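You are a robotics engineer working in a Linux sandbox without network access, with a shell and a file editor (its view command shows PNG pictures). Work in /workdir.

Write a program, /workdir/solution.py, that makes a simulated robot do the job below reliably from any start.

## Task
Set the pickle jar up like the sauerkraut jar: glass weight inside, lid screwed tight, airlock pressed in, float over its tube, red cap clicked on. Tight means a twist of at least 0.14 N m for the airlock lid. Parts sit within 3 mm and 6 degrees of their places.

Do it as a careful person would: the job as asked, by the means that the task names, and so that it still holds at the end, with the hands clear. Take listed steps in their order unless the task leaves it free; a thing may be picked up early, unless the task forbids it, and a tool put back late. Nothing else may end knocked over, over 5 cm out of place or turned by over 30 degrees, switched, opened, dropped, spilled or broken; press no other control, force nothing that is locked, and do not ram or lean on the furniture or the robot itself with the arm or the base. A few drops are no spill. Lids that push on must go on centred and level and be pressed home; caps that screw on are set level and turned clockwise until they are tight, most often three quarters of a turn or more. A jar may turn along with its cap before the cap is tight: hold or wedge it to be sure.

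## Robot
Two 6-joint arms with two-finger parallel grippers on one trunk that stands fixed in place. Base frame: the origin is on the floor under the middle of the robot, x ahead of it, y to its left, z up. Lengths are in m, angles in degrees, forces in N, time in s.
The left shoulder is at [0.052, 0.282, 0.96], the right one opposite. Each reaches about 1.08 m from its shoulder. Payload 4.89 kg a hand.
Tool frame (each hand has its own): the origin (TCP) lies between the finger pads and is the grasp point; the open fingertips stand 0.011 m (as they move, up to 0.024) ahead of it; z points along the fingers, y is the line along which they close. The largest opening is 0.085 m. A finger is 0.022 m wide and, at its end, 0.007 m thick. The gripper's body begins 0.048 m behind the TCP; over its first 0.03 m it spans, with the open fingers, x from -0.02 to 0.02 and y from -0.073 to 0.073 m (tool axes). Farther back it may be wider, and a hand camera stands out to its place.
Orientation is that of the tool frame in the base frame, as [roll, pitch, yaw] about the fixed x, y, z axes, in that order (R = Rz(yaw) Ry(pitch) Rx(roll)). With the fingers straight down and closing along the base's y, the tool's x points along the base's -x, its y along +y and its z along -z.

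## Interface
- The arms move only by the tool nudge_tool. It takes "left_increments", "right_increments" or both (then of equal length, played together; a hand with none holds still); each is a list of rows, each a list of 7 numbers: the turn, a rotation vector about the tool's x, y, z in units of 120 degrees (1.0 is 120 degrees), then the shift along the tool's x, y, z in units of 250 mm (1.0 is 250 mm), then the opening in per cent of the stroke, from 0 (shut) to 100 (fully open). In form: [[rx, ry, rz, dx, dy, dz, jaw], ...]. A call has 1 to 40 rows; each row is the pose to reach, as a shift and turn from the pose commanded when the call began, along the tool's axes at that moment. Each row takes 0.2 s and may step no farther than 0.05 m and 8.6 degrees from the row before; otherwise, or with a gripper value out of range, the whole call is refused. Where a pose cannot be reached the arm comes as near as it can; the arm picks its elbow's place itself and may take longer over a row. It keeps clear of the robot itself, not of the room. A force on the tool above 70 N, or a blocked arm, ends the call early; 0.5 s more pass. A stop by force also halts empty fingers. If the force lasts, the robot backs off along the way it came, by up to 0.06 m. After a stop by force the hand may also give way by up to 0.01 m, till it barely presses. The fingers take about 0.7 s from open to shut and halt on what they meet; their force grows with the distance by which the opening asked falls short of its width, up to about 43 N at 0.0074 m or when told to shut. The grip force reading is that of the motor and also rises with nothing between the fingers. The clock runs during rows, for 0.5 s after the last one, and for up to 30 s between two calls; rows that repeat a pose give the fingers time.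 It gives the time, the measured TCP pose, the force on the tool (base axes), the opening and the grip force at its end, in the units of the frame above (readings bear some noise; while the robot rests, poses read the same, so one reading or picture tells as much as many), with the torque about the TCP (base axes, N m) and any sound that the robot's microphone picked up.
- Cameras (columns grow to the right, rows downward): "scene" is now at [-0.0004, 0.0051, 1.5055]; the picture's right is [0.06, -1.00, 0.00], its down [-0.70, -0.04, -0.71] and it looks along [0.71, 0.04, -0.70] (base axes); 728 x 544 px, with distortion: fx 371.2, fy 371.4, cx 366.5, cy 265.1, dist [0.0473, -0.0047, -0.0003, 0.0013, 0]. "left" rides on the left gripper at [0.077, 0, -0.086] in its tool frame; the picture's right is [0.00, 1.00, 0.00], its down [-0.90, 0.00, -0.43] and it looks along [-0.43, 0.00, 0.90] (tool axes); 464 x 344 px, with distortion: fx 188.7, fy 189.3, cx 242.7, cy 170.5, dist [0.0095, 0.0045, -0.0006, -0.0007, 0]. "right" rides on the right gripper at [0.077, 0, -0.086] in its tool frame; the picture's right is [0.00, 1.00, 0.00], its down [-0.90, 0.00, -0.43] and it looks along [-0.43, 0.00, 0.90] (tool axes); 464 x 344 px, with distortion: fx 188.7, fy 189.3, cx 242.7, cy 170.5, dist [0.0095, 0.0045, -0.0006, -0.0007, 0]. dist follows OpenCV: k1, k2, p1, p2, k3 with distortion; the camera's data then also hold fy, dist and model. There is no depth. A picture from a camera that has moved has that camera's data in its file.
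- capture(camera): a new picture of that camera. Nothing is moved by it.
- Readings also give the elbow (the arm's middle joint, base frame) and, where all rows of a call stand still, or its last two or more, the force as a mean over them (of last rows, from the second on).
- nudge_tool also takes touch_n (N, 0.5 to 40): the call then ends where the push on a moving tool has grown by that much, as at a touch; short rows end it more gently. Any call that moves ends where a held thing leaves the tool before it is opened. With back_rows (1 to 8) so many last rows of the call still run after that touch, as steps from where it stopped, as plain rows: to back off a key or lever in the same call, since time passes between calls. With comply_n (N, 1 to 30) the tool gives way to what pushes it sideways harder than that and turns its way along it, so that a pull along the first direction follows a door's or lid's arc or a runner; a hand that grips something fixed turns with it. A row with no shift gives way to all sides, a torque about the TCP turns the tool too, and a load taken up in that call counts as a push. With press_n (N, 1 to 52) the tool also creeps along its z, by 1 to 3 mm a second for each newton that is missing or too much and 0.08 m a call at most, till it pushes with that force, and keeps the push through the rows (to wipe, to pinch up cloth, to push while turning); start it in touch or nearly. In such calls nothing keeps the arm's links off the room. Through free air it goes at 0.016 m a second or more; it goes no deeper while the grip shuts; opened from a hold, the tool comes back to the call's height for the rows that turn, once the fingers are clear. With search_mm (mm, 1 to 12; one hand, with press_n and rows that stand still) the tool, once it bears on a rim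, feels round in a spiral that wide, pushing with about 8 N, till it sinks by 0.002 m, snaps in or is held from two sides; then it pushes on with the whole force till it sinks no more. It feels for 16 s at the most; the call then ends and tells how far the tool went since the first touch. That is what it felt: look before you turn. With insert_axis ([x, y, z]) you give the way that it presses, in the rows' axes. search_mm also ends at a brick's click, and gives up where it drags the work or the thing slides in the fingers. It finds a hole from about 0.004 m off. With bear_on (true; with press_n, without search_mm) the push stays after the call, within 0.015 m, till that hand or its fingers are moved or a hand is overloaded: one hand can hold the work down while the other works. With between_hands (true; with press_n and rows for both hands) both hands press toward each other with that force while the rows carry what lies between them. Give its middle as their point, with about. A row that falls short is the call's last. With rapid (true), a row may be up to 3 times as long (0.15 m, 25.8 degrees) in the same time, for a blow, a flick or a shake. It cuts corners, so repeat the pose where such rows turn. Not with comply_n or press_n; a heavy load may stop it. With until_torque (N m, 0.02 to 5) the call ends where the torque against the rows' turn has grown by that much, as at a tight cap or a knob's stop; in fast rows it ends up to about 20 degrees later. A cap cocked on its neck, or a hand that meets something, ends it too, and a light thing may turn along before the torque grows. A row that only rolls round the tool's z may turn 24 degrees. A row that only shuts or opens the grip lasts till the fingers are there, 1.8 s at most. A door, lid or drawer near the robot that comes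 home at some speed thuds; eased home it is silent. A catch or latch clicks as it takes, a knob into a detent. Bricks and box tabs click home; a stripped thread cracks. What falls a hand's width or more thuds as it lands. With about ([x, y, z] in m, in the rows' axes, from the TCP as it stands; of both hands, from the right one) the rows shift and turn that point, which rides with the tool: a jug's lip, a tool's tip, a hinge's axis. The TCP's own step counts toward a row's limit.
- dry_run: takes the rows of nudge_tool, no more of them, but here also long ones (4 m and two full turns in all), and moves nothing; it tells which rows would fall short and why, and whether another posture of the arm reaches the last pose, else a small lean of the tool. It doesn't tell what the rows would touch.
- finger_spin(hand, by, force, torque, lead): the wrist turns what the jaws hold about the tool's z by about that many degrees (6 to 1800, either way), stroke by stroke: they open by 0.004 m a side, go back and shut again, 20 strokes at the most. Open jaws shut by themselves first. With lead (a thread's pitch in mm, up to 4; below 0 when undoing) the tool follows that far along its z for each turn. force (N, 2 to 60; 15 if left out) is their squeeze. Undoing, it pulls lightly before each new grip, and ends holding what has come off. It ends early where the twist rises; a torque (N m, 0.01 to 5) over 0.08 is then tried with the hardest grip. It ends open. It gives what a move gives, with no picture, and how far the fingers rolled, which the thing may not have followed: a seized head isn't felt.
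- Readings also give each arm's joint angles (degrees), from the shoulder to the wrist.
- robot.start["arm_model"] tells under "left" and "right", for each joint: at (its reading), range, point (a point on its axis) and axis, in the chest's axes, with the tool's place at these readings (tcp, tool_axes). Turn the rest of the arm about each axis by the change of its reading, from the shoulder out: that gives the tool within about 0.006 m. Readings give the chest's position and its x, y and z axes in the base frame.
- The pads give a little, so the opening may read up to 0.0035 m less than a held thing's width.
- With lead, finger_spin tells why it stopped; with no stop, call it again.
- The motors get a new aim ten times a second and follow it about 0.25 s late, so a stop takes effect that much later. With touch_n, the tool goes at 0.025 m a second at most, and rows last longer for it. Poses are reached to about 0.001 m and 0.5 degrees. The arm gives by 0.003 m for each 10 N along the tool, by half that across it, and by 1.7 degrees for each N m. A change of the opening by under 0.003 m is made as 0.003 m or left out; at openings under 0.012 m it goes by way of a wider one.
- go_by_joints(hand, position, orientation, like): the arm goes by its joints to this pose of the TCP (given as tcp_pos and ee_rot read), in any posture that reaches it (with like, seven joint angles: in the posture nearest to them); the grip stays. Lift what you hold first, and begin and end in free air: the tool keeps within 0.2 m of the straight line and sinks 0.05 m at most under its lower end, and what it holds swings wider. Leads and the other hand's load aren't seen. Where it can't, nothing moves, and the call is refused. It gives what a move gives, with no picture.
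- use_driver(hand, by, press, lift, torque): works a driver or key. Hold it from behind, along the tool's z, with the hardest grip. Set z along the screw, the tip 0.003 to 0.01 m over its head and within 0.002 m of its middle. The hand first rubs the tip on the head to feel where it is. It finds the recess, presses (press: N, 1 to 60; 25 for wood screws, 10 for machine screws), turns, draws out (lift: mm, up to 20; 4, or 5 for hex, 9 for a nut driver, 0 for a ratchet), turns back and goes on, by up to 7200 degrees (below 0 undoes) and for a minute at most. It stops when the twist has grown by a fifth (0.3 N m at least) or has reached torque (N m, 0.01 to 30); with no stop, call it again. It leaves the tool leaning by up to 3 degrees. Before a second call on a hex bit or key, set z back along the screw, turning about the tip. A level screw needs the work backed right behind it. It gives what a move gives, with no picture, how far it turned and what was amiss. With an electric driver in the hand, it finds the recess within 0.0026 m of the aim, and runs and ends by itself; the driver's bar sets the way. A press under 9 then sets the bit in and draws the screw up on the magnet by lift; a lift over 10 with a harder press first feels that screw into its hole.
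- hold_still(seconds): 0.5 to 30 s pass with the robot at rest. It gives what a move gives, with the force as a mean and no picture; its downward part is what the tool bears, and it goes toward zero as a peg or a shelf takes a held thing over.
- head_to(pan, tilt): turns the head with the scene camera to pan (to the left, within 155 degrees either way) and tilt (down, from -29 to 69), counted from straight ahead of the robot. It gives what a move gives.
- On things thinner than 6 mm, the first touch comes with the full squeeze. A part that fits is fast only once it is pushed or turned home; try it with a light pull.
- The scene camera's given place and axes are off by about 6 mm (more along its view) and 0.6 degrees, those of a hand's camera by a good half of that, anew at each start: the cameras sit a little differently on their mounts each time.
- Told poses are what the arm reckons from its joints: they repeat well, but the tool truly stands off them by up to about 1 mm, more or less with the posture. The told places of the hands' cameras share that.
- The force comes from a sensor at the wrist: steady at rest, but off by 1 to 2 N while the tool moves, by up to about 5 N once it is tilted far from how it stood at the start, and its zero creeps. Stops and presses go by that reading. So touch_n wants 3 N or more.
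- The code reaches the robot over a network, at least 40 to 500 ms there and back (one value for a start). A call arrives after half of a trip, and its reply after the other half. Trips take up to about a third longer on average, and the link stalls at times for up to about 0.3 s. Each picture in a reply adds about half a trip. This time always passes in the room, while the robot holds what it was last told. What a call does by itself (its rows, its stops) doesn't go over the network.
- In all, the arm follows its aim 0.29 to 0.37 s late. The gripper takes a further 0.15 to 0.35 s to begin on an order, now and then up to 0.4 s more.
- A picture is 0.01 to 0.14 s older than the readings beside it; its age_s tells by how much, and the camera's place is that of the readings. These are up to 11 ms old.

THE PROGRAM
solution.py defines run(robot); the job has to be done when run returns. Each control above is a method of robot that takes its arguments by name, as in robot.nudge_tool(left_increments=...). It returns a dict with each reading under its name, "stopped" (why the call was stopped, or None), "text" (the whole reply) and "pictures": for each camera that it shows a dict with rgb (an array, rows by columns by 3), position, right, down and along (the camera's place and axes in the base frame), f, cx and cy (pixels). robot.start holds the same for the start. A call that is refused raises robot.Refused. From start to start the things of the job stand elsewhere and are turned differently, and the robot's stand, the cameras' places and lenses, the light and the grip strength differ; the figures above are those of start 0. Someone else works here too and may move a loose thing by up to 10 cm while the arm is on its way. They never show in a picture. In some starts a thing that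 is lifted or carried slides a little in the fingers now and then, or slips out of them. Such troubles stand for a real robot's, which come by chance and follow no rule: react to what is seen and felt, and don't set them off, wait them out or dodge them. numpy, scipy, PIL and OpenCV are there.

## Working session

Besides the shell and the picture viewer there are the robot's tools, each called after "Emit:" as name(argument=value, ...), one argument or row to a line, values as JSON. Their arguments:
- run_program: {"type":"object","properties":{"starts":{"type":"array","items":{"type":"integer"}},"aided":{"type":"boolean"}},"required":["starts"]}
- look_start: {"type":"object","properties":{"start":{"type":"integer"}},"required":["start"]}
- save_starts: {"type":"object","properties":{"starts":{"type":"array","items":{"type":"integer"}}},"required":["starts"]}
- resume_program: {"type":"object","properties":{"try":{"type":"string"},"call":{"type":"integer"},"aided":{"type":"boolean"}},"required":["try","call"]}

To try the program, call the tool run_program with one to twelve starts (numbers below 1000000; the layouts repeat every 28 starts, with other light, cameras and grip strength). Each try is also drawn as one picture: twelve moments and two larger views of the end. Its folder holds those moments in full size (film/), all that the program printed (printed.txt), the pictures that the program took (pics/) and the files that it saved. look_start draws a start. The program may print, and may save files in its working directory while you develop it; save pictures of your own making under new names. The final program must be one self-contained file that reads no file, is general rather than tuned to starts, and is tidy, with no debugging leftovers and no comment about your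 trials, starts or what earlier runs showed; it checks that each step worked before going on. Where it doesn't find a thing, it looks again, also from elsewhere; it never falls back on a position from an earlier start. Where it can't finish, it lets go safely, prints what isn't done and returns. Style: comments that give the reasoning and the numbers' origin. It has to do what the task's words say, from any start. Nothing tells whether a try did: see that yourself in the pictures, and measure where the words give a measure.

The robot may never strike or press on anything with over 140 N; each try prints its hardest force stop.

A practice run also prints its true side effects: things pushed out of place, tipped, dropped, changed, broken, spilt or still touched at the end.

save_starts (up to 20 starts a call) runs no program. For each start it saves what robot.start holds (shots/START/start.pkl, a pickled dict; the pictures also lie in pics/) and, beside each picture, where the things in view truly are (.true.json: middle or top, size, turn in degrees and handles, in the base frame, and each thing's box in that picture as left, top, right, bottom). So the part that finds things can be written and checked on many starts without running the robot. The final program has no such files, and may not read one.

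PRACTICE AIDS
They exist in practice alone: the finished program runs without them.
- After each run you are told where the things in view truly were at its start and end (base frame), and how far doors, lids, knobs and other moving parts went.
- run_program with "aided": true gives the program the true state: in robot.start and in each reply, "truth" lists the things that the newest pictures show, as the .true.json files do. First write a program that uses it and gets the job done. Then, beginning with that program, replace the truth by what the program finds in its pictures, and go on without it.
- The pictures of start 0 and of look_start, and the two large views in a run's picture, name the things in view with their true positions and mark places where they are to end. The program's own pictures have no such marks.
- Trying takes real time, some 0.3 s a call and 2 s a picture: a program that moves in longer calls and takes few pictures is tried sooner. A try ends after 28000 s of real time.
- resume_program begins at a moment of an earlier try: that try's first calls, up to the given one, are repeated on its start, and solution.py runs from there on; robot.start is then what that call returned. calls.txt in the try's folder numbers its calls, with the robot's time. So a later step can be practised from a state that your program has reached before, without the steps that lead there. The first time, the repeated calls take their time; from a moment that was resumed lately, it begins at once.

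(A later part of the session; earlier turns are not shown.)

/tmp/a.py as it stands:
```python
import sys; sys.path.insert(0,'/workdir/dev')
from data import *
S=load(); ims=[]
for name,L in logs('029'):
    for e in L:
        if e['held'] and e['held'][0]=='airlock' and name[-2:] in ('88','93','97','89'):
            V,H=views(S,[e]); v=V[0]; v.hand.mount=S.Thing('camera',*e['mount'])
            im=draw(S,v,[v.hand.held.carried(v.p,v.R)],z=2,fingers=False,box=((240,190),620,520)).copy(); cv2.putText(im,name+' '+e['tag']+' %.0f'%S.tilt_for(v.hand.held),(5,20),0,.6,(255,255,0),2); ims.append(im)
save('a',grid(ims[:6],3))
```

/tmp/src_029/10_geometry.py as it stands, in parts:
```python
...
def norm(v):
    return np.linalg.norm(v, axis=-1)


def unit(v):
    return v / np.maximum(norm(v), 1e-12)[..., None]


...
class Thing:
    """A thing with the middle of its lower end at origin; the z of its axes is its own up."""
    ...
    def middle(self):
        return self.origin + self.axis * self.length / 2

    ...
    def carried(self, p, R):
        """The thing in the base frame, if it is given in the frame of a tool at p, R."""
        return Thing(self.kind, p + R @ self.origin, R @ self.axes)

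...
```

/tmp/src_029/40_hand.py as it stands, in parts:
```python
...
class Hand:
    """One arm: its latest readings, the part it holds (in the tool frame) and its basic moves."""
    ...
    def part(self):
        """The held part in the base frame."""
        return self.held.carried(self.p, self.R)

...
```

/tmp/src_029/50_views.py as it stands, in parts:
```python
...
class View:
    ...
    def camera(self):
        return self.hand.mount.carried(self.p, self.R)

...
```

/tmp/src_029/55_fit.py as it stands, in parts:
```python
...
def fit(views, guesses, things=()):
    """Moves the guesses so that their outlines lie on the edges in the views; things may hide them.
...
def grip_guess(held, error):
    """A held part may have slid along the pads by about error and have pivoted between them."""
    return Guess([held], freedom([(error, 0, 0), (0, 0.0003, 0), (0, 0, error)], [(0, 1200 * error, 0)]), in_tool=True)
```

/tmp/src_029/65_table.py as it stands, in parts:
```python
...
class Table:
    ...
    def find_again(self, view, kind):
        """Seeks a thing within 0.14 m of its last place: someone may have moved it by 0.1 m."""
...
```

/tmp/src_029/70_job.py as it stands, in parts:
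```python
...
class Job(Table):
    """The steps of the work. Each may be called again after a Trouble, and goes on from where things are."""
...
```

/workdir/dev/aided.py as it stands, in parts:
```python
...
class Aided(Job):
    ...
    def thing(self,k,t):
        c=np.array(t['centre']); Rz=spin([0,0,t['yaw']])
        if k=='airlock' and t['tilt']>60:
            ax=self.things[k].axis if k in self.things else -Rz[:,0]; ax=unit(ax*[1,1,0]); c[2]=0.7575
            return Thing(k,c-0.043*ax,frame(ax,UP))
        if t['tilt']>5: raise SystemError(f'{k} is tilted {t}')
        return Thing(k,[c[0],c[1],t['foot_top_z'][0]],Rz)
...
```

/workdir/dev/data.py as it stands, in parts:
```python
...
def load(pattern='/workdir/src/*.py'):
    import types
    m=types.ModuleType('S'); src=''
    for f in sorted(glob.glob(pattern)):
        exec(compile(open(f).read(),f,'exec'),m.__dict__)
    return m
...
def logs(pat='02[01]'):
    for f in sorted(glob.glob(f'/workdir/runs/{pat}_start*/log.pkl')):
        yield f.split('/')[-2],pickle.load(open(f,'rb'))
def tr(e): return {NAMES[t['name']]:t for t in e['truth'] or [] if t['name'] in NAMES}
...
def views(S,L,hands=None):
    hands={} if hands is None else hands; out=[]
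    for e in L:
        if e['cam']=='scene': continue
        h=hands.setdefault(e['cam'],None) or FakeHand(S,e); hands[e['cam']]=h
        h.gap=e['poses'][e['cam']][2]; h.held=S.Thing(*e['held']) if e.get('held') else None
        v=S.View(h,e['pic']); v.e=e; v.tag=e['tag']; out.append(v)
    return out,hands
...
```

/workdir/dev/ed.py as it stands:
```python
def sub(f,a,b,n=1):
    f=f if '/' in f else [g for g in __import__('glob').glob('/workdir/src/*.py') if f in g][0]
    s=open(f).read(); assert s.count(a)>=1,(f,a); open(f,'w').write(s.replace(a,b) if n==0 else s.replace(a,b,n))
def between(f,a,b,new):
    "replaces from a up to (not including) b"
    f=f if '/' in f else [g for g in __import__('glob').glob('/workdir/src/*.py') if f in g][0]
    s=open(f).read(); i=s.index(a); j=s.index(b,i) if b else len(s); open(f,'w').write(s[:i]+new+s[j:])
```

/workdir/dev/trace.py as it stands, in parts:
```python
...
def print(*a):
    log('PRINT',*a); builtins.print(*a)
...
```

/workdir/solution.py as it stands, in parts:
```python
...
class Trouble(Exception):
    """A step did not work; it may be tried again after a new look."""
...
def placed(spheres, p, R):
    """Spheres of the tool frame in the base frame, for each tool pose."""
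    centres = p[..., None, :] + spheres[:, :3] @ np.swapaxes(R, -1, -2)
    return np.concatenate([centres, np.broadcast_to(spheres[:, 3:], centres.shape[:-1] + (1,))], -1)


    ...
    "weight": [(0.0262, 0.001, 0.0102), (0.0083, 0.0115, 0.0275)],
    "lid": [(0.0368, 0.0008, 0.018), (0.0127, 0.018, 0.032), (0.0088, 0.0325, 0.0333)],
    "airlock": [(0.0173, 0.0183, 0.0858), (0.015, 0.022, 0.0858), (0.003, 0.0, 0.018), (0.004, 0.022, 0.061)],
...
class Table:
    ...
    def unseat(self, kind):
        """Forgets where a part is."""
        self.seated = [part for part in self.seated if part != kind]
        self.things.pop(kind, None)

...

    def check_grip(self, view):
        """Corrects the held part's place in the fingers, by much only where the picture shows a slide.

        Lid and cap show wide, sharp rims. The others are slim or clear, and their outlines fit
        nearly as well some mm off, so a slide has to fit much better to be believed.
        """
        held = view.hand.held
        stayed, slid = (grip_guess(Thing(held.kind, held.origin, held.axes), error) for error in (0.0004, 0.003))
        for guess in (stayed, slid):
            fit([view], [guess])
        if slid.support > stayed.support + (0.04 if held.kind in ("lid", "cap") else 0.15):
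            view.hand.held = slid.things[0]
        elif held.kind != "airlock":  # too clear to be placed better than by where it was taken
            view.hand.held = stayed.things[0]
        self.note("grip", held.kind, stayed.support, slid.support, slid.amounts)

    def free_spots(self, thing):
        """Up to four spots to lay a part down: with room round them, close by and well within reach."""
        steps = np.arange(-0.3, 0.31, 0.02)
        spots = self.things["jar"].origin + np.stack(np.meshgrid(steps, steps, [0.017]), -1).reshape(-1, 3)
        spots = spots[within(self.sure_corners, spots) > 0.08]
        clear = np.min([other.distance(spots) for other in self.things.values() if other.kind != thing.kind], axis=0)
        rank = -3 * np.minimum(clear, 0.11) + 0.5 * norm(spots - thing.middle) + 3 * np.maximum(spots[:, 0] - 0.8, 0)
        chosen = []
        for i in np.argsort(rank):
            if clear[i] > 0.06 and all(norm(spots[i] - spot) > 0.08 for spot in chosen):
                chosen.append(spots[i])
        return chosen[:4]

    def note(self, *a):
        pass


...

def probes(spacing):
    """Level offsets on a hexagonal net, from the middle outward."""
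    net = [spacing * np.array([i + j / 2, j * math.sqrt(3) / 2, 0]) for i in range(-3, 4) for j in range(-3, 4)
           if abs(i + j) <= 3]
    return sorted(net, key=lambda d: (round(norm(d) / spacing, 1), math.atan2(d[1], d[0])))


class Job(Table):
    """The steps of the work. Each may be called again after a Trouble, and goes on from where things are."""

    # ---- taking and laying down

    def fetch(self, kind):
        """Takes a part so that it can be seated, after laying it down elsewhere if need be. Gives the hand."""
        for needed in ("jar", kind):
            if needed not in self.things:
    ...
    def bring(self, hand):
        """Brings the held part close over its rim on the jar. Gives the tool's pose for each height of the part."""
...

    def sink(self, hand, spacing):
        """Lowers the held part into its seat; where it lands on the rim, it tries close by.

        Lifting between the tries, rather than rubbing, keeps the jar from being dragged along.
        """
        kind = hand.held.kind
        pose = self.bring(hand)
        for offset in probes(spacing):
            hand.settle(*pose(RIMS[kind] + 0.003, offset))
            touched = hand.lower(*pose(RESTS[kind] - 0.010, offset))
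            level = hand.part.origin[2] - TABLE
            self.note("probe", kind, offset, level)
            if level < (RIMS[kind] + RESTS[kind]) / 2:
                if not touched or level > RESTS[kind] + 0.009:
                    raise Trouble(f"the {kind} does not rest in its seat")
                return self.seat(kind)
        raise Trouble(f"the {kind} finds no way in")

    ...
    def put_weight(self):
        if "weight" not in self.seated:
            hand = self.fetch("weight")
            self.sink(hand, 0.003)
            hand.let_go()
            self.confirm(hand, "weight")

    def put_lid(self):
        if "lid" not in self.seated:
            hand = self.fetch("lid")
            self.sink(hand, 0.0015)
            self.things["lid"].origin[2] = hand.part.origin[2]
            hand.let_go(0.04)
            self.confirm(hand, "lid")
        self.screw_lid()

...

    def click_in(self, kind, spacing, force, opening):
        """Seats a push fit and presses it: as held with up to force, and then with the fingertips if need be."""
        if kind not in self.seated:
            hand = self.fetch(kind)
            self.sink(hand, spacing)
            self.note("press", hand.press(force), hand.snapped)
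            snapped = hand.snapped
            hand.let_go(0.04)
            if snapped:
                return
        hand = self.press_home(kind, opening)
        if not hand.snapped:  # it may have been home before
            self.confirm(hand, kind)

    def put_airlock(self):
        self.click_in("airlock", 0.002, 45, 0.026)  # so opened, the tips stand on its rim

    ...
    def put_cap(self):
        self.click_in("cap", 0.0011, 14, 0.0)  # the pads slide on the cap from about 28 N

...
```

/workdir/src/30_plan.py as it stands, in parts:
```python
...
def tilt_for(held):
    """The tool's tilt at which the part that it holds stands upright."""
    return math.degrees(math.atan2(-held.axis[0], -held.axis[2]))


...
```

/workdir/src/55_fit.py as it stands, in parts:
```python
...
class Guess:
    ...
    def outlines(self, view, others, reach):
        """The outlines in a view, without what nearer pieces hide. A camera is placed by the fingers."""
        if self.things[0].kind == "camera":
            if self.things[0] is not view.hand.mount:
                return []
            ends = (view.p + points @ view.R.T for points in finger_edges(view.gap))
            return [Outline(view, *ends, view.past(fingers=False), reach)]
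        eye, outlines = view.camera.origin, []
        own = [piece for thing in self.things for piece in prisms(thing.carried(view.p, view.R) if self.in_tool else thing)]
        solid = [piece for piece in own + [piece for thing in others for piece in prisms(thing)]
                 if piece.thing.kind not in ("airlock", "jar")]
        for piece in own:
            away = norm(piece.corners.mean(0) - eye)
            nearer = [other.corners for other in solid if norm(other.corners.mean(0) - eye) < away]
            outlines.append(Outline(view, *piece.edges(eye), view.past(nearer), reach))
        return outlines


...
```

View /workdir/v/a.png

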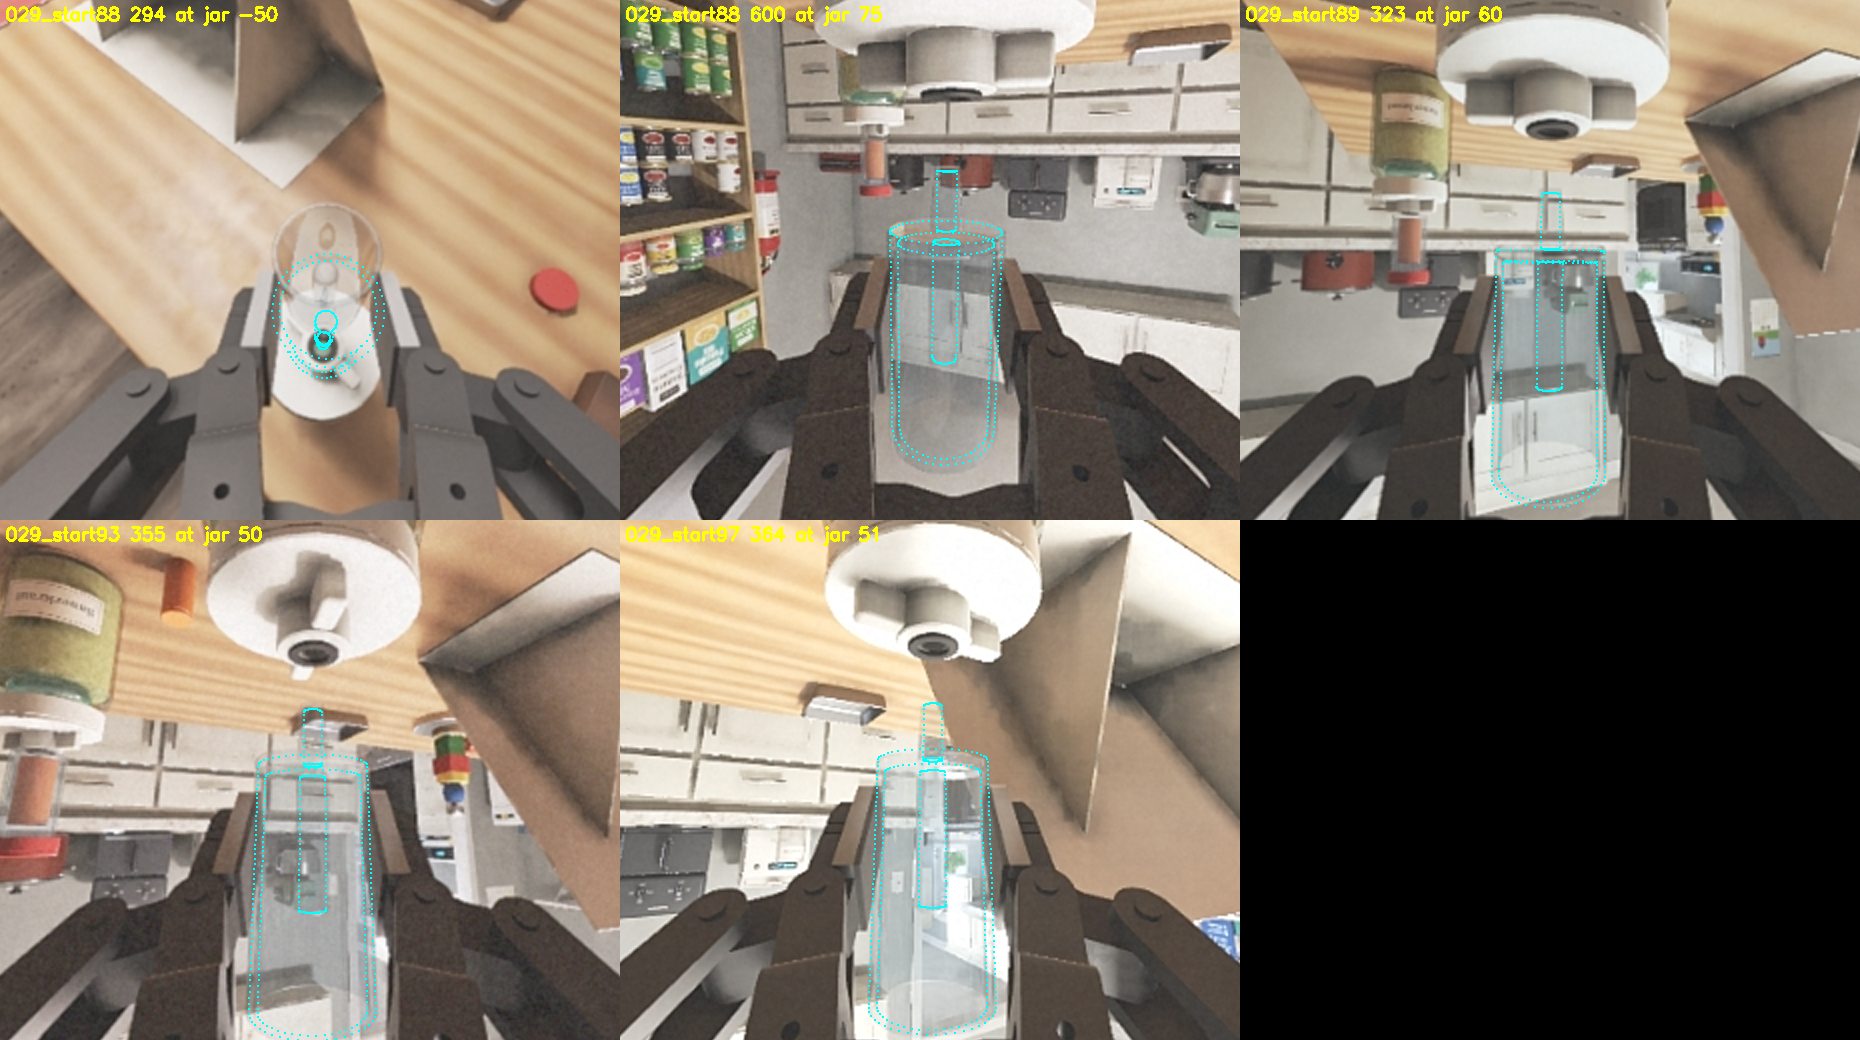

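```bash
cd /workdir; grep -h "press " runs/02[5679]_*/out.txt | awk '{print $3,$4}' | sort -k2,2 -k1,1n | tr '\n' ';' | cut -c1-1200; echo; grep -h -A1 "probe airlock" runs/02[5679]_*/out.txt | grep -c "press"; grep -h -B2 "press .* False" runs/02[5679]_*/out.txt | grep "probe airlock" | awk '{print $NF}' | tr '\n' ' '; echo;  grep -h -B2 "press .* True" runs/02[5679]_*/out.txt | grep "probe airlock" | awk '{print $NF}' | tr '\n' ' '
cat > dev/t_wide.py <<'E'
import sys,time; sys.path.insert(0,'/workdir/dev')
from data import *
S=load(); rows=[]
for name,L in logs(sys.argv[1]):
    for a,b in zip(L,L[1:]):
        if b['held'] and not a['held'] and a['cam']==b['cam']:
            k=b['held'][0]; Tb=tr(b)
            if k not in Tb or Tb[k]['tilt']>30: continue
            V,H=views(S,[b]); v=V[0]; v.hand.mount=S.Thing('camera',*b['mount']); h=v.hand.held
            true=v.R.T@(np.array(Tb[k]['centre'])-v.p)
            g=S.grip_guess(S.Thing(k,h.origin,h.axes),0.0004); S.fit([v],[g]); res=[(g.support,g.seen,(g.things[0].middle-true)*1e3,(g.things[0].middle-h.middle)*1e3)]
            for x in range(-3,4):
                for z in range(-3,4):
                    if x*x+z*z>10: continue
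                    g=S.grip_guess(S.Thing(k,h.origin+np.array([x,0,z])*0.006,h.axes),0.003); S.fit([v],[g]); res.append((g.support,g.seen,(g.things[0].middle-true)*1e3,(g.things[0].middle-h.middle)*1e3))
            rows.append((name,k,round(S.tilt_for(h)),(true-h.middle)*1e3,res))
pickle.dump(rows,open('/tmp/wide_%s.pkl'%sys.argv[2],'wb'))
E
(OMP_NUM_THREADS=1 timeout 560 python3 dev/t_wide.py '02[56]' a &  OMP_NUM_THREADS=1 timeout 560 python3 dev/t_wide.py '02[79]' b; wait); ls -la /tmp/wide_*
```

```text
14.3 False;14.6 False;14.8 False;15.6 False;16.2 False;16.2 False;16.5 False;17.8 False;17.8 False;19 False;19.2 False;19.4 False;19.5 False;20.6 False;29.6 False;11.6 True;15.2 True;16.8 True;16.8 True;17.3 True;17.6 True;17.8 True;18 True;18.2 True;18.4 True;18.4 True;18.5 True;18.6 True;18.8 True;19.5 True;20.1 True;22.6 True;22.6 True;24.4 True;24.4 True;25 True;25.2 True;27.5 True;27.7 True;28.5 True;28.8 True;29.1 True;29.3 True;29.5 True;29.8 True;30.4 True;30.9 True;31 True;31.1 True;33.2 True;33.3 True;33.4 True;34 True;34 True;34.6 True;35.3 True;35.4 True;38.7 True;39.4 True;

1
0.1248 
0.1289 0.1291 0.1295 0.1279 0.1289 0.1293 0.1346 0.1298 0.129 0.1298 0.1291 0.1284 0.1287 0.1287 0.1301 0.1292 0.1279 0.1291 0.1303 0.1295 0.1291 0.1291 0.1309 0.1303 0.1282 0.13 0.1294 0.1304 0.1292 0.1276 0.1294 0.1278 0.1297 0.1317 -rw-r--r-- 1 agent agent 352172 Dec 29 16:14 /tmp/wide_a.pkl
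-rw-r--r-- 1 agent agent 621236 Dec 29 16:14 /tmp/wide_b.pkl
```

```bash
cd /workdir; cat > /tmp/b.py <<'E'
import pickle,numpy as np
np.set_printoptions(precision=1,suppress=True)
R=pickle.load(open('/tmp/wide_a.pkl','rb'))+pickle.load(open('/tmp/wide_b.pkl','rb'))
for k in ('weight','lid','airlock','float','cap'):
    print('==',k); quiet=[]
    for name,q,tilt,slide,res in R:
        if q!=k: continue
        st=res[0]; best=max((r for r in res[1:] if r[1]>0.6*st[1]),key=lambda r:r[0]); near=res[1+len(res[1:])//2]
        if np.linalg.norm(slide)>2.5: print('  SLID',name[-2:],tilt,slide,'stay %.2f'%st[0],'near %.2f e%.1f'%(near[0],np.linalg.norm(near[2])),'best %.2f e%.1f'%(best[0],np.linalg.norm(best[2])))
        else: quiet.append('%.2f%+.2f(e%.0f)'%(st[0],best[0]-st[0],np.linalg.norm(best[2])))
    print('  ',' '.join(quiet))
E
python3 /tmp/b.py
```

```text
== weight
  SLID 57 12 [ 0.8 -0.1  2.6] stay 0.52 near 0.60 e1.7 best 0.60 e1.8
  SLID 96 12 [-0.1  1.3  4.9] stay 0.29 near 0.60 e1.5 best 0.60 e1.5
   0.47+0.05(e4) 0.41+0.06(e4) 0.57+0.02(e1) 0.60+0.01(e2) 0.48+0.07(e1) 0.51+0.06(e2) 0.57+0.04(e1) 0.62+0.02(e1) 0.56+0.04(e2) 0.47+0.02(e1) 0.54+0.05(e1) 0.49+0.01(e1) 0.49+0.07(e2) 0.53+0.05(e1) 0.56+0.02(e1) 0.62+0.01(e1) 0.50+0.10(e1) 0.51+0.04(e1) 0.56+0.03(e2) 0.56+0.02(e2) 0.47+0.09(e1) 0.52+0.05(e1) 0.48+0.05(e1) 0.52+0.03(e1) 0.65+0.01(e1) 0.43+0.05(e1) 0.49+0.05(e1) 0.53+0.08(e1) 0.58+0.03(e3) 0.54+0.03(e3) 0.57+0.08(e1) 0.53+0.02(e2) 0.50+0.01(e2) 0.50+0.06(e1) 0.54+0.03(e1)
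== lid
  SLID 67 0 [-0.2 -0.3 -7.5] stay 0.30 near 0.58 e0.5 best 0.58 e0.5
  SLID 79 12 [ 1.3  0.2 -9.4] stay 0.38 near 0.42 e5.5 best 0.67 e0.5
   0.70+0.01(e2) 0.61+0.00(e1) 0.65+0.00(e1) 0.65+0.00(e1) 0.69+0.01(e1) 0.62-0.00(e1) 0.65+0.00(e1) 0.69+0.00(e0) 0.71+0.00(e1) 0.69-0.00(e1) 0.69-0.00(e1) 0.68+0.00(e0) 0.66+0.01(e2) 0.67+0.00(e1) 0.68+0.00(e1) 0.67+0.00(e1) 0.68+0.00(e1) 0.65+0.01(e1) 0.57+0.01(e1) 0.68+0.00(e1) 0.70+0.01(e0) 0.68+0.00(e1) 0.65-0.00(e1) 0.65+0.00(e1) 0.67+0.01(e1) 0.67+0.01(e0) 0.64-0.00(e0) 0.73+0.01(e1) 0.65+0.00(e2) 0.69+0.00(e1) 0.70+0.00(e0) 0.66+0.01(e1) 0.71+0.00(e0)
== airlock
  SLID 88 -50 [15.1  0.3  9.9] stay 0.23 near 0.29 e17.7 best 0.48 e27.5
  SLID 88 75 [ 2.8 -0.7 -4.1] stay 0.32 near 0.35 e1.4 best 0.40 e21.8
  SLID 93 50 [ 3.3 -0.5 -2.4] stay 0.29 near 0.30 e6.4 best 0.41 e24.6
   0.30+0.06(e20) 0.48+0.03(e3) 0.48+0.03(e2) 0.33+0.05(e11) 0.38+0.02(e4) 0.34+0.07(e18) 0.28+0.13(e7) 0.33+0.12(e20) 0.44+0.05(e4) 0.43+0.03(e21) 0.19+0.08(e22) 0.26+0.13(e19) 0.32+0.05(e22) 0.21+0.11(e23) 0.34+0.01(e1) 0.41+0.12(e19) 0.27+0.14(e17) 0.19+0.06(e24) 0.39+0.06(e3) 0.36+0.10(e17) 0.22+0.08(e20) 0.40+0.02(e3) 0.46+0.05(e16) 0.36+0.07(e8) 0.26+0.12(e21) 0.29+0.11(e19) 0.44+0.08(e3) 0.23+0.00(e2) 0.26+0.17(e19) 0.43+0.01(e1) 0.36+0.11(e23) 0.27+0.06(e25)
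== float
  SLID 96 12 [-0.9  1.  -3.4] stay 0.80 near 0.86 e4.3 best 0.86 e4.8
   0.76+0.03(e1) 0.83+0.00(e1) 0.79+0.03(e3) 0.70+0.17(e2) 0.82+0.03(e2) 0.81+0.01(e1) 0.79+0.05(e2) 0.82+0.01(e2) 0.76+0.08(e4) 0.73+0.08(e5) 0.89+0.01(e0) 0.81+0.10(e2) 0.81+0.07(e3) 0.77+0.01(e1) 0.84+0.02(e1) 0.66+0.01(e1) 0.78+0.03(e3) 0.84+0.01(e1) 0.79+0.01(e0) 0.74+0.01(e2) 0.80+0.01(e1) 0.74+0.01(e1) 0.79+0.06(e3) 0.81-0.01(e1) 0.78+0.04(e4)
== cap
  SLID 59 12 [ 0.4 -0.6 -3.1] stay 0.63 near 0.71 e0.8 best 0.71 e0.9
  SLID 90 24 [4.8 0.4 4.7] stay 0.23 near 0.81 e0.8 best 0.81 e0.8
   0.71+0.03(e1) 0.78+0.01(e1) 0.76+0.04(e3) 0.72+0.03(e1) 0.87+0.03(e2) 0.81+0.01(e1) 0.70+0.00(e1) 0.84+0.01(e2) 0.67+0.01(e1) 0.76+0.02(e1) 0.75+0.04(e2) 0.83+0.02(e1) 0.81+0.04(e2) 0.79+0.01(e1) 0.76+0.01(e1) 0.63+0.15(e1) 0.86+0.02(e0) 0.88+0.01(e1) 0.82+0.02(e1) 0.71+0.02(e1) 0.73+0.02(e2) 0.73+0.01(e2) 0.73+0.00(e1) 0.75+0.00(e2) 0.87+0.01(e1) 0.82+0.04(e3) 0.85+0.02(e3) 0.74+0.03(e1)
```

```bash
cd /workdir; cat > /tmp/c.py <<'E'
import numpy as np
norm=lambda v:np.linalg.norm(v,axis=-1)
def probes(play,scale,cut,n):
    steps=play*np.arange(-9,9.1,.25); spots=np.stack(np.meshgrid(steps,steps),-1).reshape(-1,2); ch=np.exp(-norm(spots)/(scale*play)); out=[]
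    for _ in range(n):
        a=spots[np.argmax(ch)]; out.append(a); ch*=1-cut*np.exp(-.5*(norm(spots-a)/play)**2)
    return np.array(out)
rng=np.random.default_rng(0)
for name,r,E in (('cap',.55,np.array([(.4,.2),(.1,-.4),(.4,-.2),(-.4,-.3),(-.3,.7),(-.9,.3),(-1.4,.4),(-.7,.4),(-1,1.3),(-3.4,-.3),(-.9,-.1),(-1.1,.3),(-1.6,.3),(-.8,.3),(0,0),(-.8,-1),(-.4,-.2),(-.9,-.3)])),
                 ('airlock',1.3,np.array([(0,0),(1,0),(1,1),(.5,0),(1.5,0),(2,0),(2,1),(3,0),(4,1),(4.5,0),(7,0),(.7,.7)]))):
  for play in ((.6,.75) if name=='cap' else (1.2,1.5)):
    for scale,cut in ((1,.7),(1.5,.7),(1.5,.5),(2,.7),(1.5,.9)):
        P=probes(play,scale,cut,72); e=E[rng.integers(len(E),size=20000)]+rng.normal(size=(20000,2))*.35
        hit=norm(P[None]+rng.normal(size=(20000,72,2))*.45-e[:,None])<r; n=np.where(hit.any(1),hit.argmax(1)+1,99)
        print(name,play,scale,cut,'median',np.median(n),'<=12 %.2f <=36 %.3f <=72 %.3f'%((n<=12).mean(),(n<=36).mean(),(n<=72).mean()),'reach %.1f'%norm(P).max())
E
python3 /tmp/c.py
```

```text
cap 0.6 1 0.7 median 6.0 <=12 0.68 <=36 0.850 <=72 0.939 reach 3.6
cap 0.6 1.5 0.7 median 6.0 <=12 0.60 <=36 0.808 <=72 0.899 reach 4.1
cap 0.6 1.5 0.5 median 5.0 <=12 0.64 <=36 0.851 <=72 0.927 reach 3.6
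cap 0.6 2 0.7 median 8.0 <=12 0.59 <=36 0.788 <=72 0.860 reach 4.4
cap 0.6 1.5 0.9 median 7.0 <=12 0.55 <=36 0.783 <=72 0.844 reach 4.4
cap 0.75 1 0.7 median 8.0 <=12 0.60 <=36 0.776 <=72 0.879 reach 4.5
cap 0.75 1.5 0.7 median 9.0 <=12 0.52 <=36 0.721 <=72 0.817 reach 5.2
cap 0.75 1.5 0.5 median 7.0 <=12 0.58 <=36 0.780 <=72 0.867 reach 4.5
cap 0.75 2 0.7 median 16.0 <=12 0.47 <=36 0.695 <=72 0.745 reach 5.5
cap 0.75 1.5 0.9 median 16.0 <=12 0.45 <=36 0.680 <=72 0.714 reach 5.5
airlock 1.2 1 0.7 median 4.0 <=12 0.73 <=36 0.905 <=72 0.986 reach 7.1
airlock 1.2 1.5 0.7 median 5.0 <=12 0.71 <=36 0.891 <=72 0.983 reach 8.3
airlock 1.2 1.5 0.5 median 6.0 <=12 0.72 <=36 0.899 <=72 0.966 reach 7.2
airlock 1.2 2 0.7 median 3.0 <=12 0.75 <=36 0.943 <=72 0.986 reach 8.9
airlock 1.2 1.5 0.9 median 4.0 <=12 0.73 <=36 0.883 <=72 0.969 reach 8.8
airlock 1.5 1 0.7 median 4.0 <=12 0.74 <=36 0.895 <=72 0.973 reach 8.9
airlock 1.5 1.5 0.7 median 5.0 <=12 0.65 <=36 0.868 <=72 0.934 reach 10.3
airlock 1.5 1.5 0.5 median 6.0 <=12 0.71 <=36 0.898 <=72 0.974 reach 9.0
airlock 1.5 2 0.7 median 4.0 <=12 0.70 <=36 0.882 <=72 0.956 reach 11.1
airlock 1.5 1.5 0.9 median 6.0 <=12 0.63 <=36 0.847 <=72 0.898 reach 11.0
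```

```bash
cd /workdir; cat > dev/t_bias.py <<'E'
import sys; sys.path.insert(0,'/workdir/dev')
from data import *
S=load(); rows={}
if len(sys.argv)>2: exec(sys.argv[2])
for name,L in logs(sys.argv[1]):
    for n,e in enumerate(L):
        if not(e['held'] and e['held'][0] in('cap','float','airlock') and 'at jar' in e['tag']): continue
        T=tr(e); k=e['held'][0]
        if k not in T or 'jar' not in T or T[k]['tilt']>3: continue
        J=S.Job.__new__(S.Job); J.things={q:S.Thing(q,*v) for q,v in e['things'].items()}; J.seated=list(e['seated']); J.corners=np.array([(0,-1),(2,-1),(2,1),(0,1.)])
        V,H=views(S,[e]); v=V[0]; h=v.hand; h.mount=S.Thing('camera',*e['mount']); S.Hand.part.fget; type(h).part=property(lambda s:s.held.carried(v.p,v.R))
        if not J.find_again(v,'jar'): continue
        d=S.unit((J.things['jar'].origin-v.camera.origin)*[1,1,0]); B=np.array([d,np.cross(S.UP,d)])
        ej=B@(J.things['jar'].middle-T['jar']['centre'])*1e3; eh=B@(h.part.middle-T[k]['centre'])*1e3
        rows.setdefault(k,[]).append([*ej,*eh,*(ej-eh),S.tilt_for(h.held)])
for k,r in rows.items():
    r=np.array(r); print(k,len(r),'median',np.median(r,0).round(1),'sd',r.std(0).round(1))
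    if k=='cap': print('  ',' '.join('%.0f:%.1f'%(x[6],x[4]) for x in r[np.argsort(r[:,6])]))
E
python3 dev/t_bias.py '02[679]'
```

```text
airlock 33 median [-0.6  0.2 -0.1  0.2 -0.6  0.  59.8] sd [ 1.4  0.6  3.2  0.7  3.5  0.7 27.1]
float 38 median [-0.9  0.1  0.1  0.  -0.7  0.  12.2] sd [ 0.9  0.6  0.5  0.5  0.7  0.4 16.4]
cap 28 median [-0.8  0.1 -0.  -0.  -0.6 -0.  12.1] sd [0.8 0.6 0.7 0.6 0.7 0.5 8.5]
   -0:-1.3 -0:-3.3 0:-0.5 0:-0.5 1:-1.2 11:-1.6 11:-2.1 12:-1.2 12:-0.9 12:-0.2 12:-0.8 12:-1.5 12:-1.5 12:-0.7 12:-0.0 13:-0.5 13:-0.9 13:-0.6 14:-0.3 24:-0.4 24:-0.2 24:-0.3 24:-2.2 24:-0.8 25:-0.2 25:-0.1 25:-0.4 26:-0.3
```

```bash
cd /workdir; export OMP_NUM_THREADS=1; sed -i "s/^    if k=='cap': print.*//" dev/t_bias.py; t(){ echo "$1: $(python3 dev/t_bias.py '02[679]' "$1")"; }; (t "S.OUTLINES['jar'][0]=(0.0395,0.007,0.0945)"; t "S.OUTLINES['jar'][0]=(0.041,0.003,0.1)";  t "S.OUTLINES['lid'][0]=(0.0372,0.0008,0.018)") > /tmp/o1 & (t "S.OUTLINES['jar']=[(0.001,0.1,0.101)]"; t "S.OUTLINES['jar']=S.OUTLINES['jar'][:1]"; t "S.OUTLINES['lid']=S.OUTLINES['lid'][:1]") > /tmp/o2; wait; cat /tmp/o1 /tmp/o2
```

```text
S.OUTLINES['jar'][0]=(0.0395,0.007,0.0945): airlock 33 median [-0.8  0.2 -0.1  0.2 -0.8  0.1 59.8] sd [ 1.4  0.7  3.2  0.7  3.5  0.7 27.1]
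float 38 median [-1.   0.1  0.1  0.  -0.9  0.1 12.2] sd [ 0.8  0.6  0.5  0.5  0.6  0.4 16.4]
cap 28 median [-1.   0.1 -0.  -0.  -0.8 -0.  12.1] sd [0.6 0.5 0.7 0.6 0.6 0.5 8.5]
S.OUTLINES['jar'][0]=(0.041,0.003,0.1): airlock 33 median [-0.8  0.2 -0.1  0.2 -0.7 -0.1 59.8] sd [ 1.4  0.8  3.2  0.7  3.5  0.7 27.1]
float 38 median [-0.8  0.   0.1  0.  -0.7 -0.  12.2] sd [ 0.8  0.6  0.5  0.5  0.6  0.4 16.4]
cap 28 median [-0.8  0.  -0.  -0.  -0.6 -0.1 12.1] sd [0.5 0.5 0.7 0.6 0.6 0.5 8.5]
S.OUTLINES['lid'][0]=(0.0372,0.0008,0.018): airlock 33 median [-0.3  0.2 -0.1  0.2 -0.2 -0.  59.8] sd [ 1.4  0.8  3.2  0.7  3.5  0.8 27.1]
float 38 median [-0.6  0.1  0.1  0.  -0.5  0.  12.2] sd [ 1.2  0.6  0.5  0.5  1.   0.4 16.4]
cap 28 median [-0.5  0.1 -0.  -0.  -0.4 -0.  12.1] sd [0.8 0.6 0.7 0.6 0.8 0.5 8.5]
S.OUTLINES['jar']=[(0.001,0.1,0.101)]: airlock 33 median [-0.8  0.2 -0.1  0.2 -0.8  0.  59.8] sd [ 2.1  0.8  3.2  0.7  3.9  1.  27.1]
float 38 median [-0.7  0.1  0.1  0.  -0.7  0.1 12.2] sd [ 0.6  0.6  0.5  0.5  0.5  0.4 16.4]
cap 28 median [-0.7  0.1 -0.  -0.  -0.6  0.  12.1] sd [0.5 0.5 0.7 0.6 0.6 0.5 8.5]
S.OUTLINES['jar']=S.OUTLINES['jar'][:1]: airlock 33 median [-0.6  0.2 -0.1  0.2 -0.6 -0.  59.8] sd [ 1.5  0.8  3.2  0.7  3.5  0.8 27.1]
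float 38 median [-0.7  0.1  0.1  0.  -0.6  0.  12.2] sd [ 0.6  0.6  0.5  0.5  0.5  0.4 16.4]
cap 28 median [-0.7  0.2 -0.  -0.  -0.5  0.  12.1] sd [0.6 0.5 0.7 0.6 0.6 0.5 8.5]
S.OUTLINES['lid']=S.OUTLINES['lid'][:1]: airlock 33 median [-0.6  0.2 -0.1  0.2 -0.6  0.1 59.8] sd [ 1.4  0.8  3.2  0.7  3.5  0.7 27.1]
float 38 median [-1.1  0.1  0.1  0.  -0.9  0.1 12.2] sd [ 1.3  0.6  0.5  0.5  1.1  0.4 16.4]
cap 28 median [-0.8  0.1 -0.  -0.  -0.6 -0.  12.1] sd [0.8 0.6 0.7 0.6 0.8 0.5 8.5]
```

```bash
cd /workdir; python3 - <<'E'
import sys; sys.path.insert(0,'dev')
from ed import *
sub('fit','''            away = norm(piece.corners.mean(0) - eye)
''','''            # The jar's rim lies inside the lid, though nearer to the eye than the lid's middle.
            away = norm(piece.corners.mean(0) - eye) + 0.01 * (piece.thing.kind == "jar")
''')
E
export OMP_NUM_THREADS=1; t(){ echo "$1: $(python3 dev/t_bias.py '02[679]' "$1")"; }; (t "pass"; t "S.OUTLINES['lid'][0]=(0.0372,0.0008,0.018)";  t "S.OUTLINES['lid'][0]=(0.0372,0.0008,0.018);S.OUTLINES['jar'][0]=(0.041,0.003,0.1)") > /tmp/o1 & (t "S.OUTLINES['lid'][0]=(0.0370,0.0000,0.018)"; t "S.OUTLINES['lid'][0]=(0.0370,0.0000,0.0172)"; t "S.OUTLINES['lid']=[(0.0370,0.0,0.0172),(0.0127, 0.018, 0.0312), (0.0088, 0.0317, 0.0325)]") > /tmp/o2; wait; cat /tmp/o1 /tmp/o2
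```

```text
pass: airlock 33 median [-0.6  0.2 -0.1  0.2 -0.6 -0.  59.8] sd [ 1.5  0.8  3.2  0.7  3.5  0.8 27.1]
float 38 median [-0.7  0.1  0.1  0.  -0.6  0.  12.2] sd [ 0.6  0.6  0.5  0.5  0.5  0.4 16.4]
cap 28 median [-0.7  0.2 -0.  -0.  -0.5  0.  12.1] sd [0.6 0.5 0.7 0.6 0.6 0.5 8.5]
S.OUTLINES['lid'][0]=(0.0372,0.0008,0.018): airlock 33 median [-0.3  0.2 -0.1  0.2 -0.2 -0.  59.8] sd [ 1.5  0.9  3.2  0.7  3.5  0.8 27.1]
float 38 median [-0.4  0.1  0.1  0.  -0.4  0.  12.2] sd [ 0.6  0.6  0.5  0.5  0.5  0.4 16.4]
cap 28 median [-0.5  0.1 -0.  -0.  -0.3  0.  12.1] sd [0.6 0.5 0.7 0.6 0.6 0.5 8.5]
S.OUTLINES['lid'][0]=(0.0372,0.0008,0.018);S.OUTLINES['jar'][0]=(0.041,0.003,0.1): airlock 33 median [-0.5  0.1 -0.1  0.2 -0.4 -0.1 59.8] sd [ 1.4  0.9  3.2  0.7  3.5  0.8 27.1]
float 38 median [-0.4  0.1  0.1  0.  -0.4  0.  12.2] sd [ 0.6  0.6  0.5  0.5  0.5  0.4 16.4]
cap 28 median [-0.3  0.1 -0.  -0.  -0.2 -0.  12.1] sd [0.6 0.5 0.7 0.6 0.6 0.5 8.5]
S.OUTLINES['lid'][0]=(0.0370,0.0000,0.018): airlock 33 median [-0.1  0.2 -0.1  0.2  0.1 -0.  59.8] sd [ 1.3  0.7  3.2  0.7  3.4  0.7 27.1]
float 38 median [-0.5  0.1  0.1  0.  -0.5  0.  12.2] sd [ 0.6  0.6  0.5  0.5  0.5  0.4 16.4]
cap 28 median [-0.5  0.1 -0.  -0.  -0.3  0.  12.1] sd [0.6 0.5 0.7 0.6 0.6 0.5 8.5]
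S.OUTLINES['lid'][0]=(0.0370,0.0000,0.0172): airlock 33 median [ 0.1  0.2 -0.1  0.2  0.2 -0.  59.8] sd [ 1.2  0.7  3.2  0.7  3.3  0.7 27.1]
float 38 median [-0.4  0.1  0.1  0.  -0.4  0.1 12.2] sd [ 0.6  0.6  0.5  0.5  0.5  0.4 16.4]
cap 28 median [-0.4  0.1 -0.  -0.  -0.2  0.  12.1] sd [0.6 0.5 0.7 0.6 0.6 0.5 8.5]
S.OUTLINES['lid']=[(0.0370,0.0,0.0172),(0.0127, 0.018, 0.0312), (0.0088, 0.0317, 0.0325)]: airlock 33 median [ 0.1  0.2 -0.1  0.2  0.3 -0.  59.8] sd [ 1.7  0.6  3.2  0.7  3.5  0.7 27.1]
float 38 median [-0.3  0.1  0.1  0.  -0.3  0.  12.2] sd [ 0.6  0.6  0.5  0.5  0.5  0.4 16.4]
cap 28 median [-0.4  0.1 -0.  -0.  -0.2  0.  12.1] sd [0.6 0.5 0.7 0.6 0.6 0.5 8.5]
```

```bash
cd /workdir; python3 - <<'E'
import sys; sys.path.insert(0,'dev')
from ed import *
sub('fit','"lid": [(0.0368, 0.0008, 0.018), (0.0127','"lid": [(0.037, 0.0, 0.0175), (0.0127')
between('job','def probes(spacing):','class Job','''# How far off the jar's axis each part still goes into its seat, as measured by touch.
PLAY = {"weight": 0.0025, "lid": 0.0013, "airlock": 0.0012, "cap": 0.0005}


def probes(play):
    """Level offsets at which to try a seat, each the likeliest one if all before it have missed.

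    The arm lands about 0.5 mm off its aim at random, so a miss only halves the chance of a place.
    """
    steps = play * np.arange(-9, 9.1, 0.25)
    spots = np.stack(np.meshgrid(steps, steps, [0.0]), -1).reshape(-1, 3)
    chance = np.exp(-norm(spots) / (1.5 * play))
    for _ in range(84):  # by then, the tries have covered 6 times the play all round
        aim = spots[np.argmax(chance)]
        yield aim
        chance *= 1 - 0.5 * np.exp(-0.5 * (norm(spots - aim) / play) ** 2)


''')
sub('job','def sink(self, hand, spacing):','def sink(self, hand):')
sub('job','''        pose = self.bring(hand)
        for offset in probes(spacing):
''','''        for count, offset in enumerate(probes(PLAY[kind])):
            if count % 12 == 0:  # the part may have slid, or the jar have been moved
                pose = self.bring(hand)
''')
sub('job','self.sink(hand, 0.003)','self.sink(hand)')
sub('job','self.sink(hand, 0.0015)','self.sink(hand)')
sub('job','self.sink(hand, spacing)','self.sink(hand)')
sub('job','def click_in(self, kind, spacing, force, opening):','def click_in(self, kind, force, opening):')
sub('job','self.click_in("airlock", 0.002, 45, 0.026)','self.click_in("airlock", 45, 0.026)')
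sub('job','self.click_in("cap", 0.0011, 14, 0.0)','self.click_in("cap", 14, 0.0)')
sub('job','''            snapped = hand.snapped
''','''            snapped = hand.snapped
            if kind == "airlock" and not snapped and self.doubtful != kind:
                # Its stem rests as low beside the lid's boss as in it, so it is first taken anew.
                self.unseat(kind)
                raise Trouble("the airlock does not snap in")
''')
between('table','    def check_grip(self, view):','    def free_spots','''    def check_grip(self, view):
        """Corrects the held part's place in the fingers, by much only where the picture shows a slide.

        Lid and cap show wide, sharp rims. The outlines of weight and float fit nearly as well some
        mm off, so a slide has to fit much better to be believed. The clear airlock can't be placed.
        """
        held = view.hand.held
        if held.kind == "airlock":
            return
        steps = 0.007 * np.arange(-2, 3)  # a fit reaches about 5 mm this close to the camera
        stayed = grip_guess(Thing(held.kind, held.origin, held.axes), 0.0004)
        slides = [grip_guess(Thing(held.kind, held.origin + [x, 0, z], held.axes), 0.003) for x in steps for z in steps]
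        for guess in (stayed, *slides):
            fit([view], [guess])
        slid = max(slides, key=lambda guess: guess.support * (guess.seen > 0.6 * stayed.seen))
        better = slid.support > stayed.support + (0.04 if held.kind in ("lid", "cap") else 0.15)
        view.hand.held = (slid if better else stayed).things[0]
        self.note("grip", held.kind, stayed.support, slid.support, slid.things[0].middle - held.middle)

''')
E
cat src/*.py dev/trace.py dev/faults.py > solution.py; echo "FAULTS=dict(weight=.3,lid=.15,airlock=.4,float=.6,cap=.5)" >> solution.py;  python3 -c "import solution"
```

```text
(no output)
```

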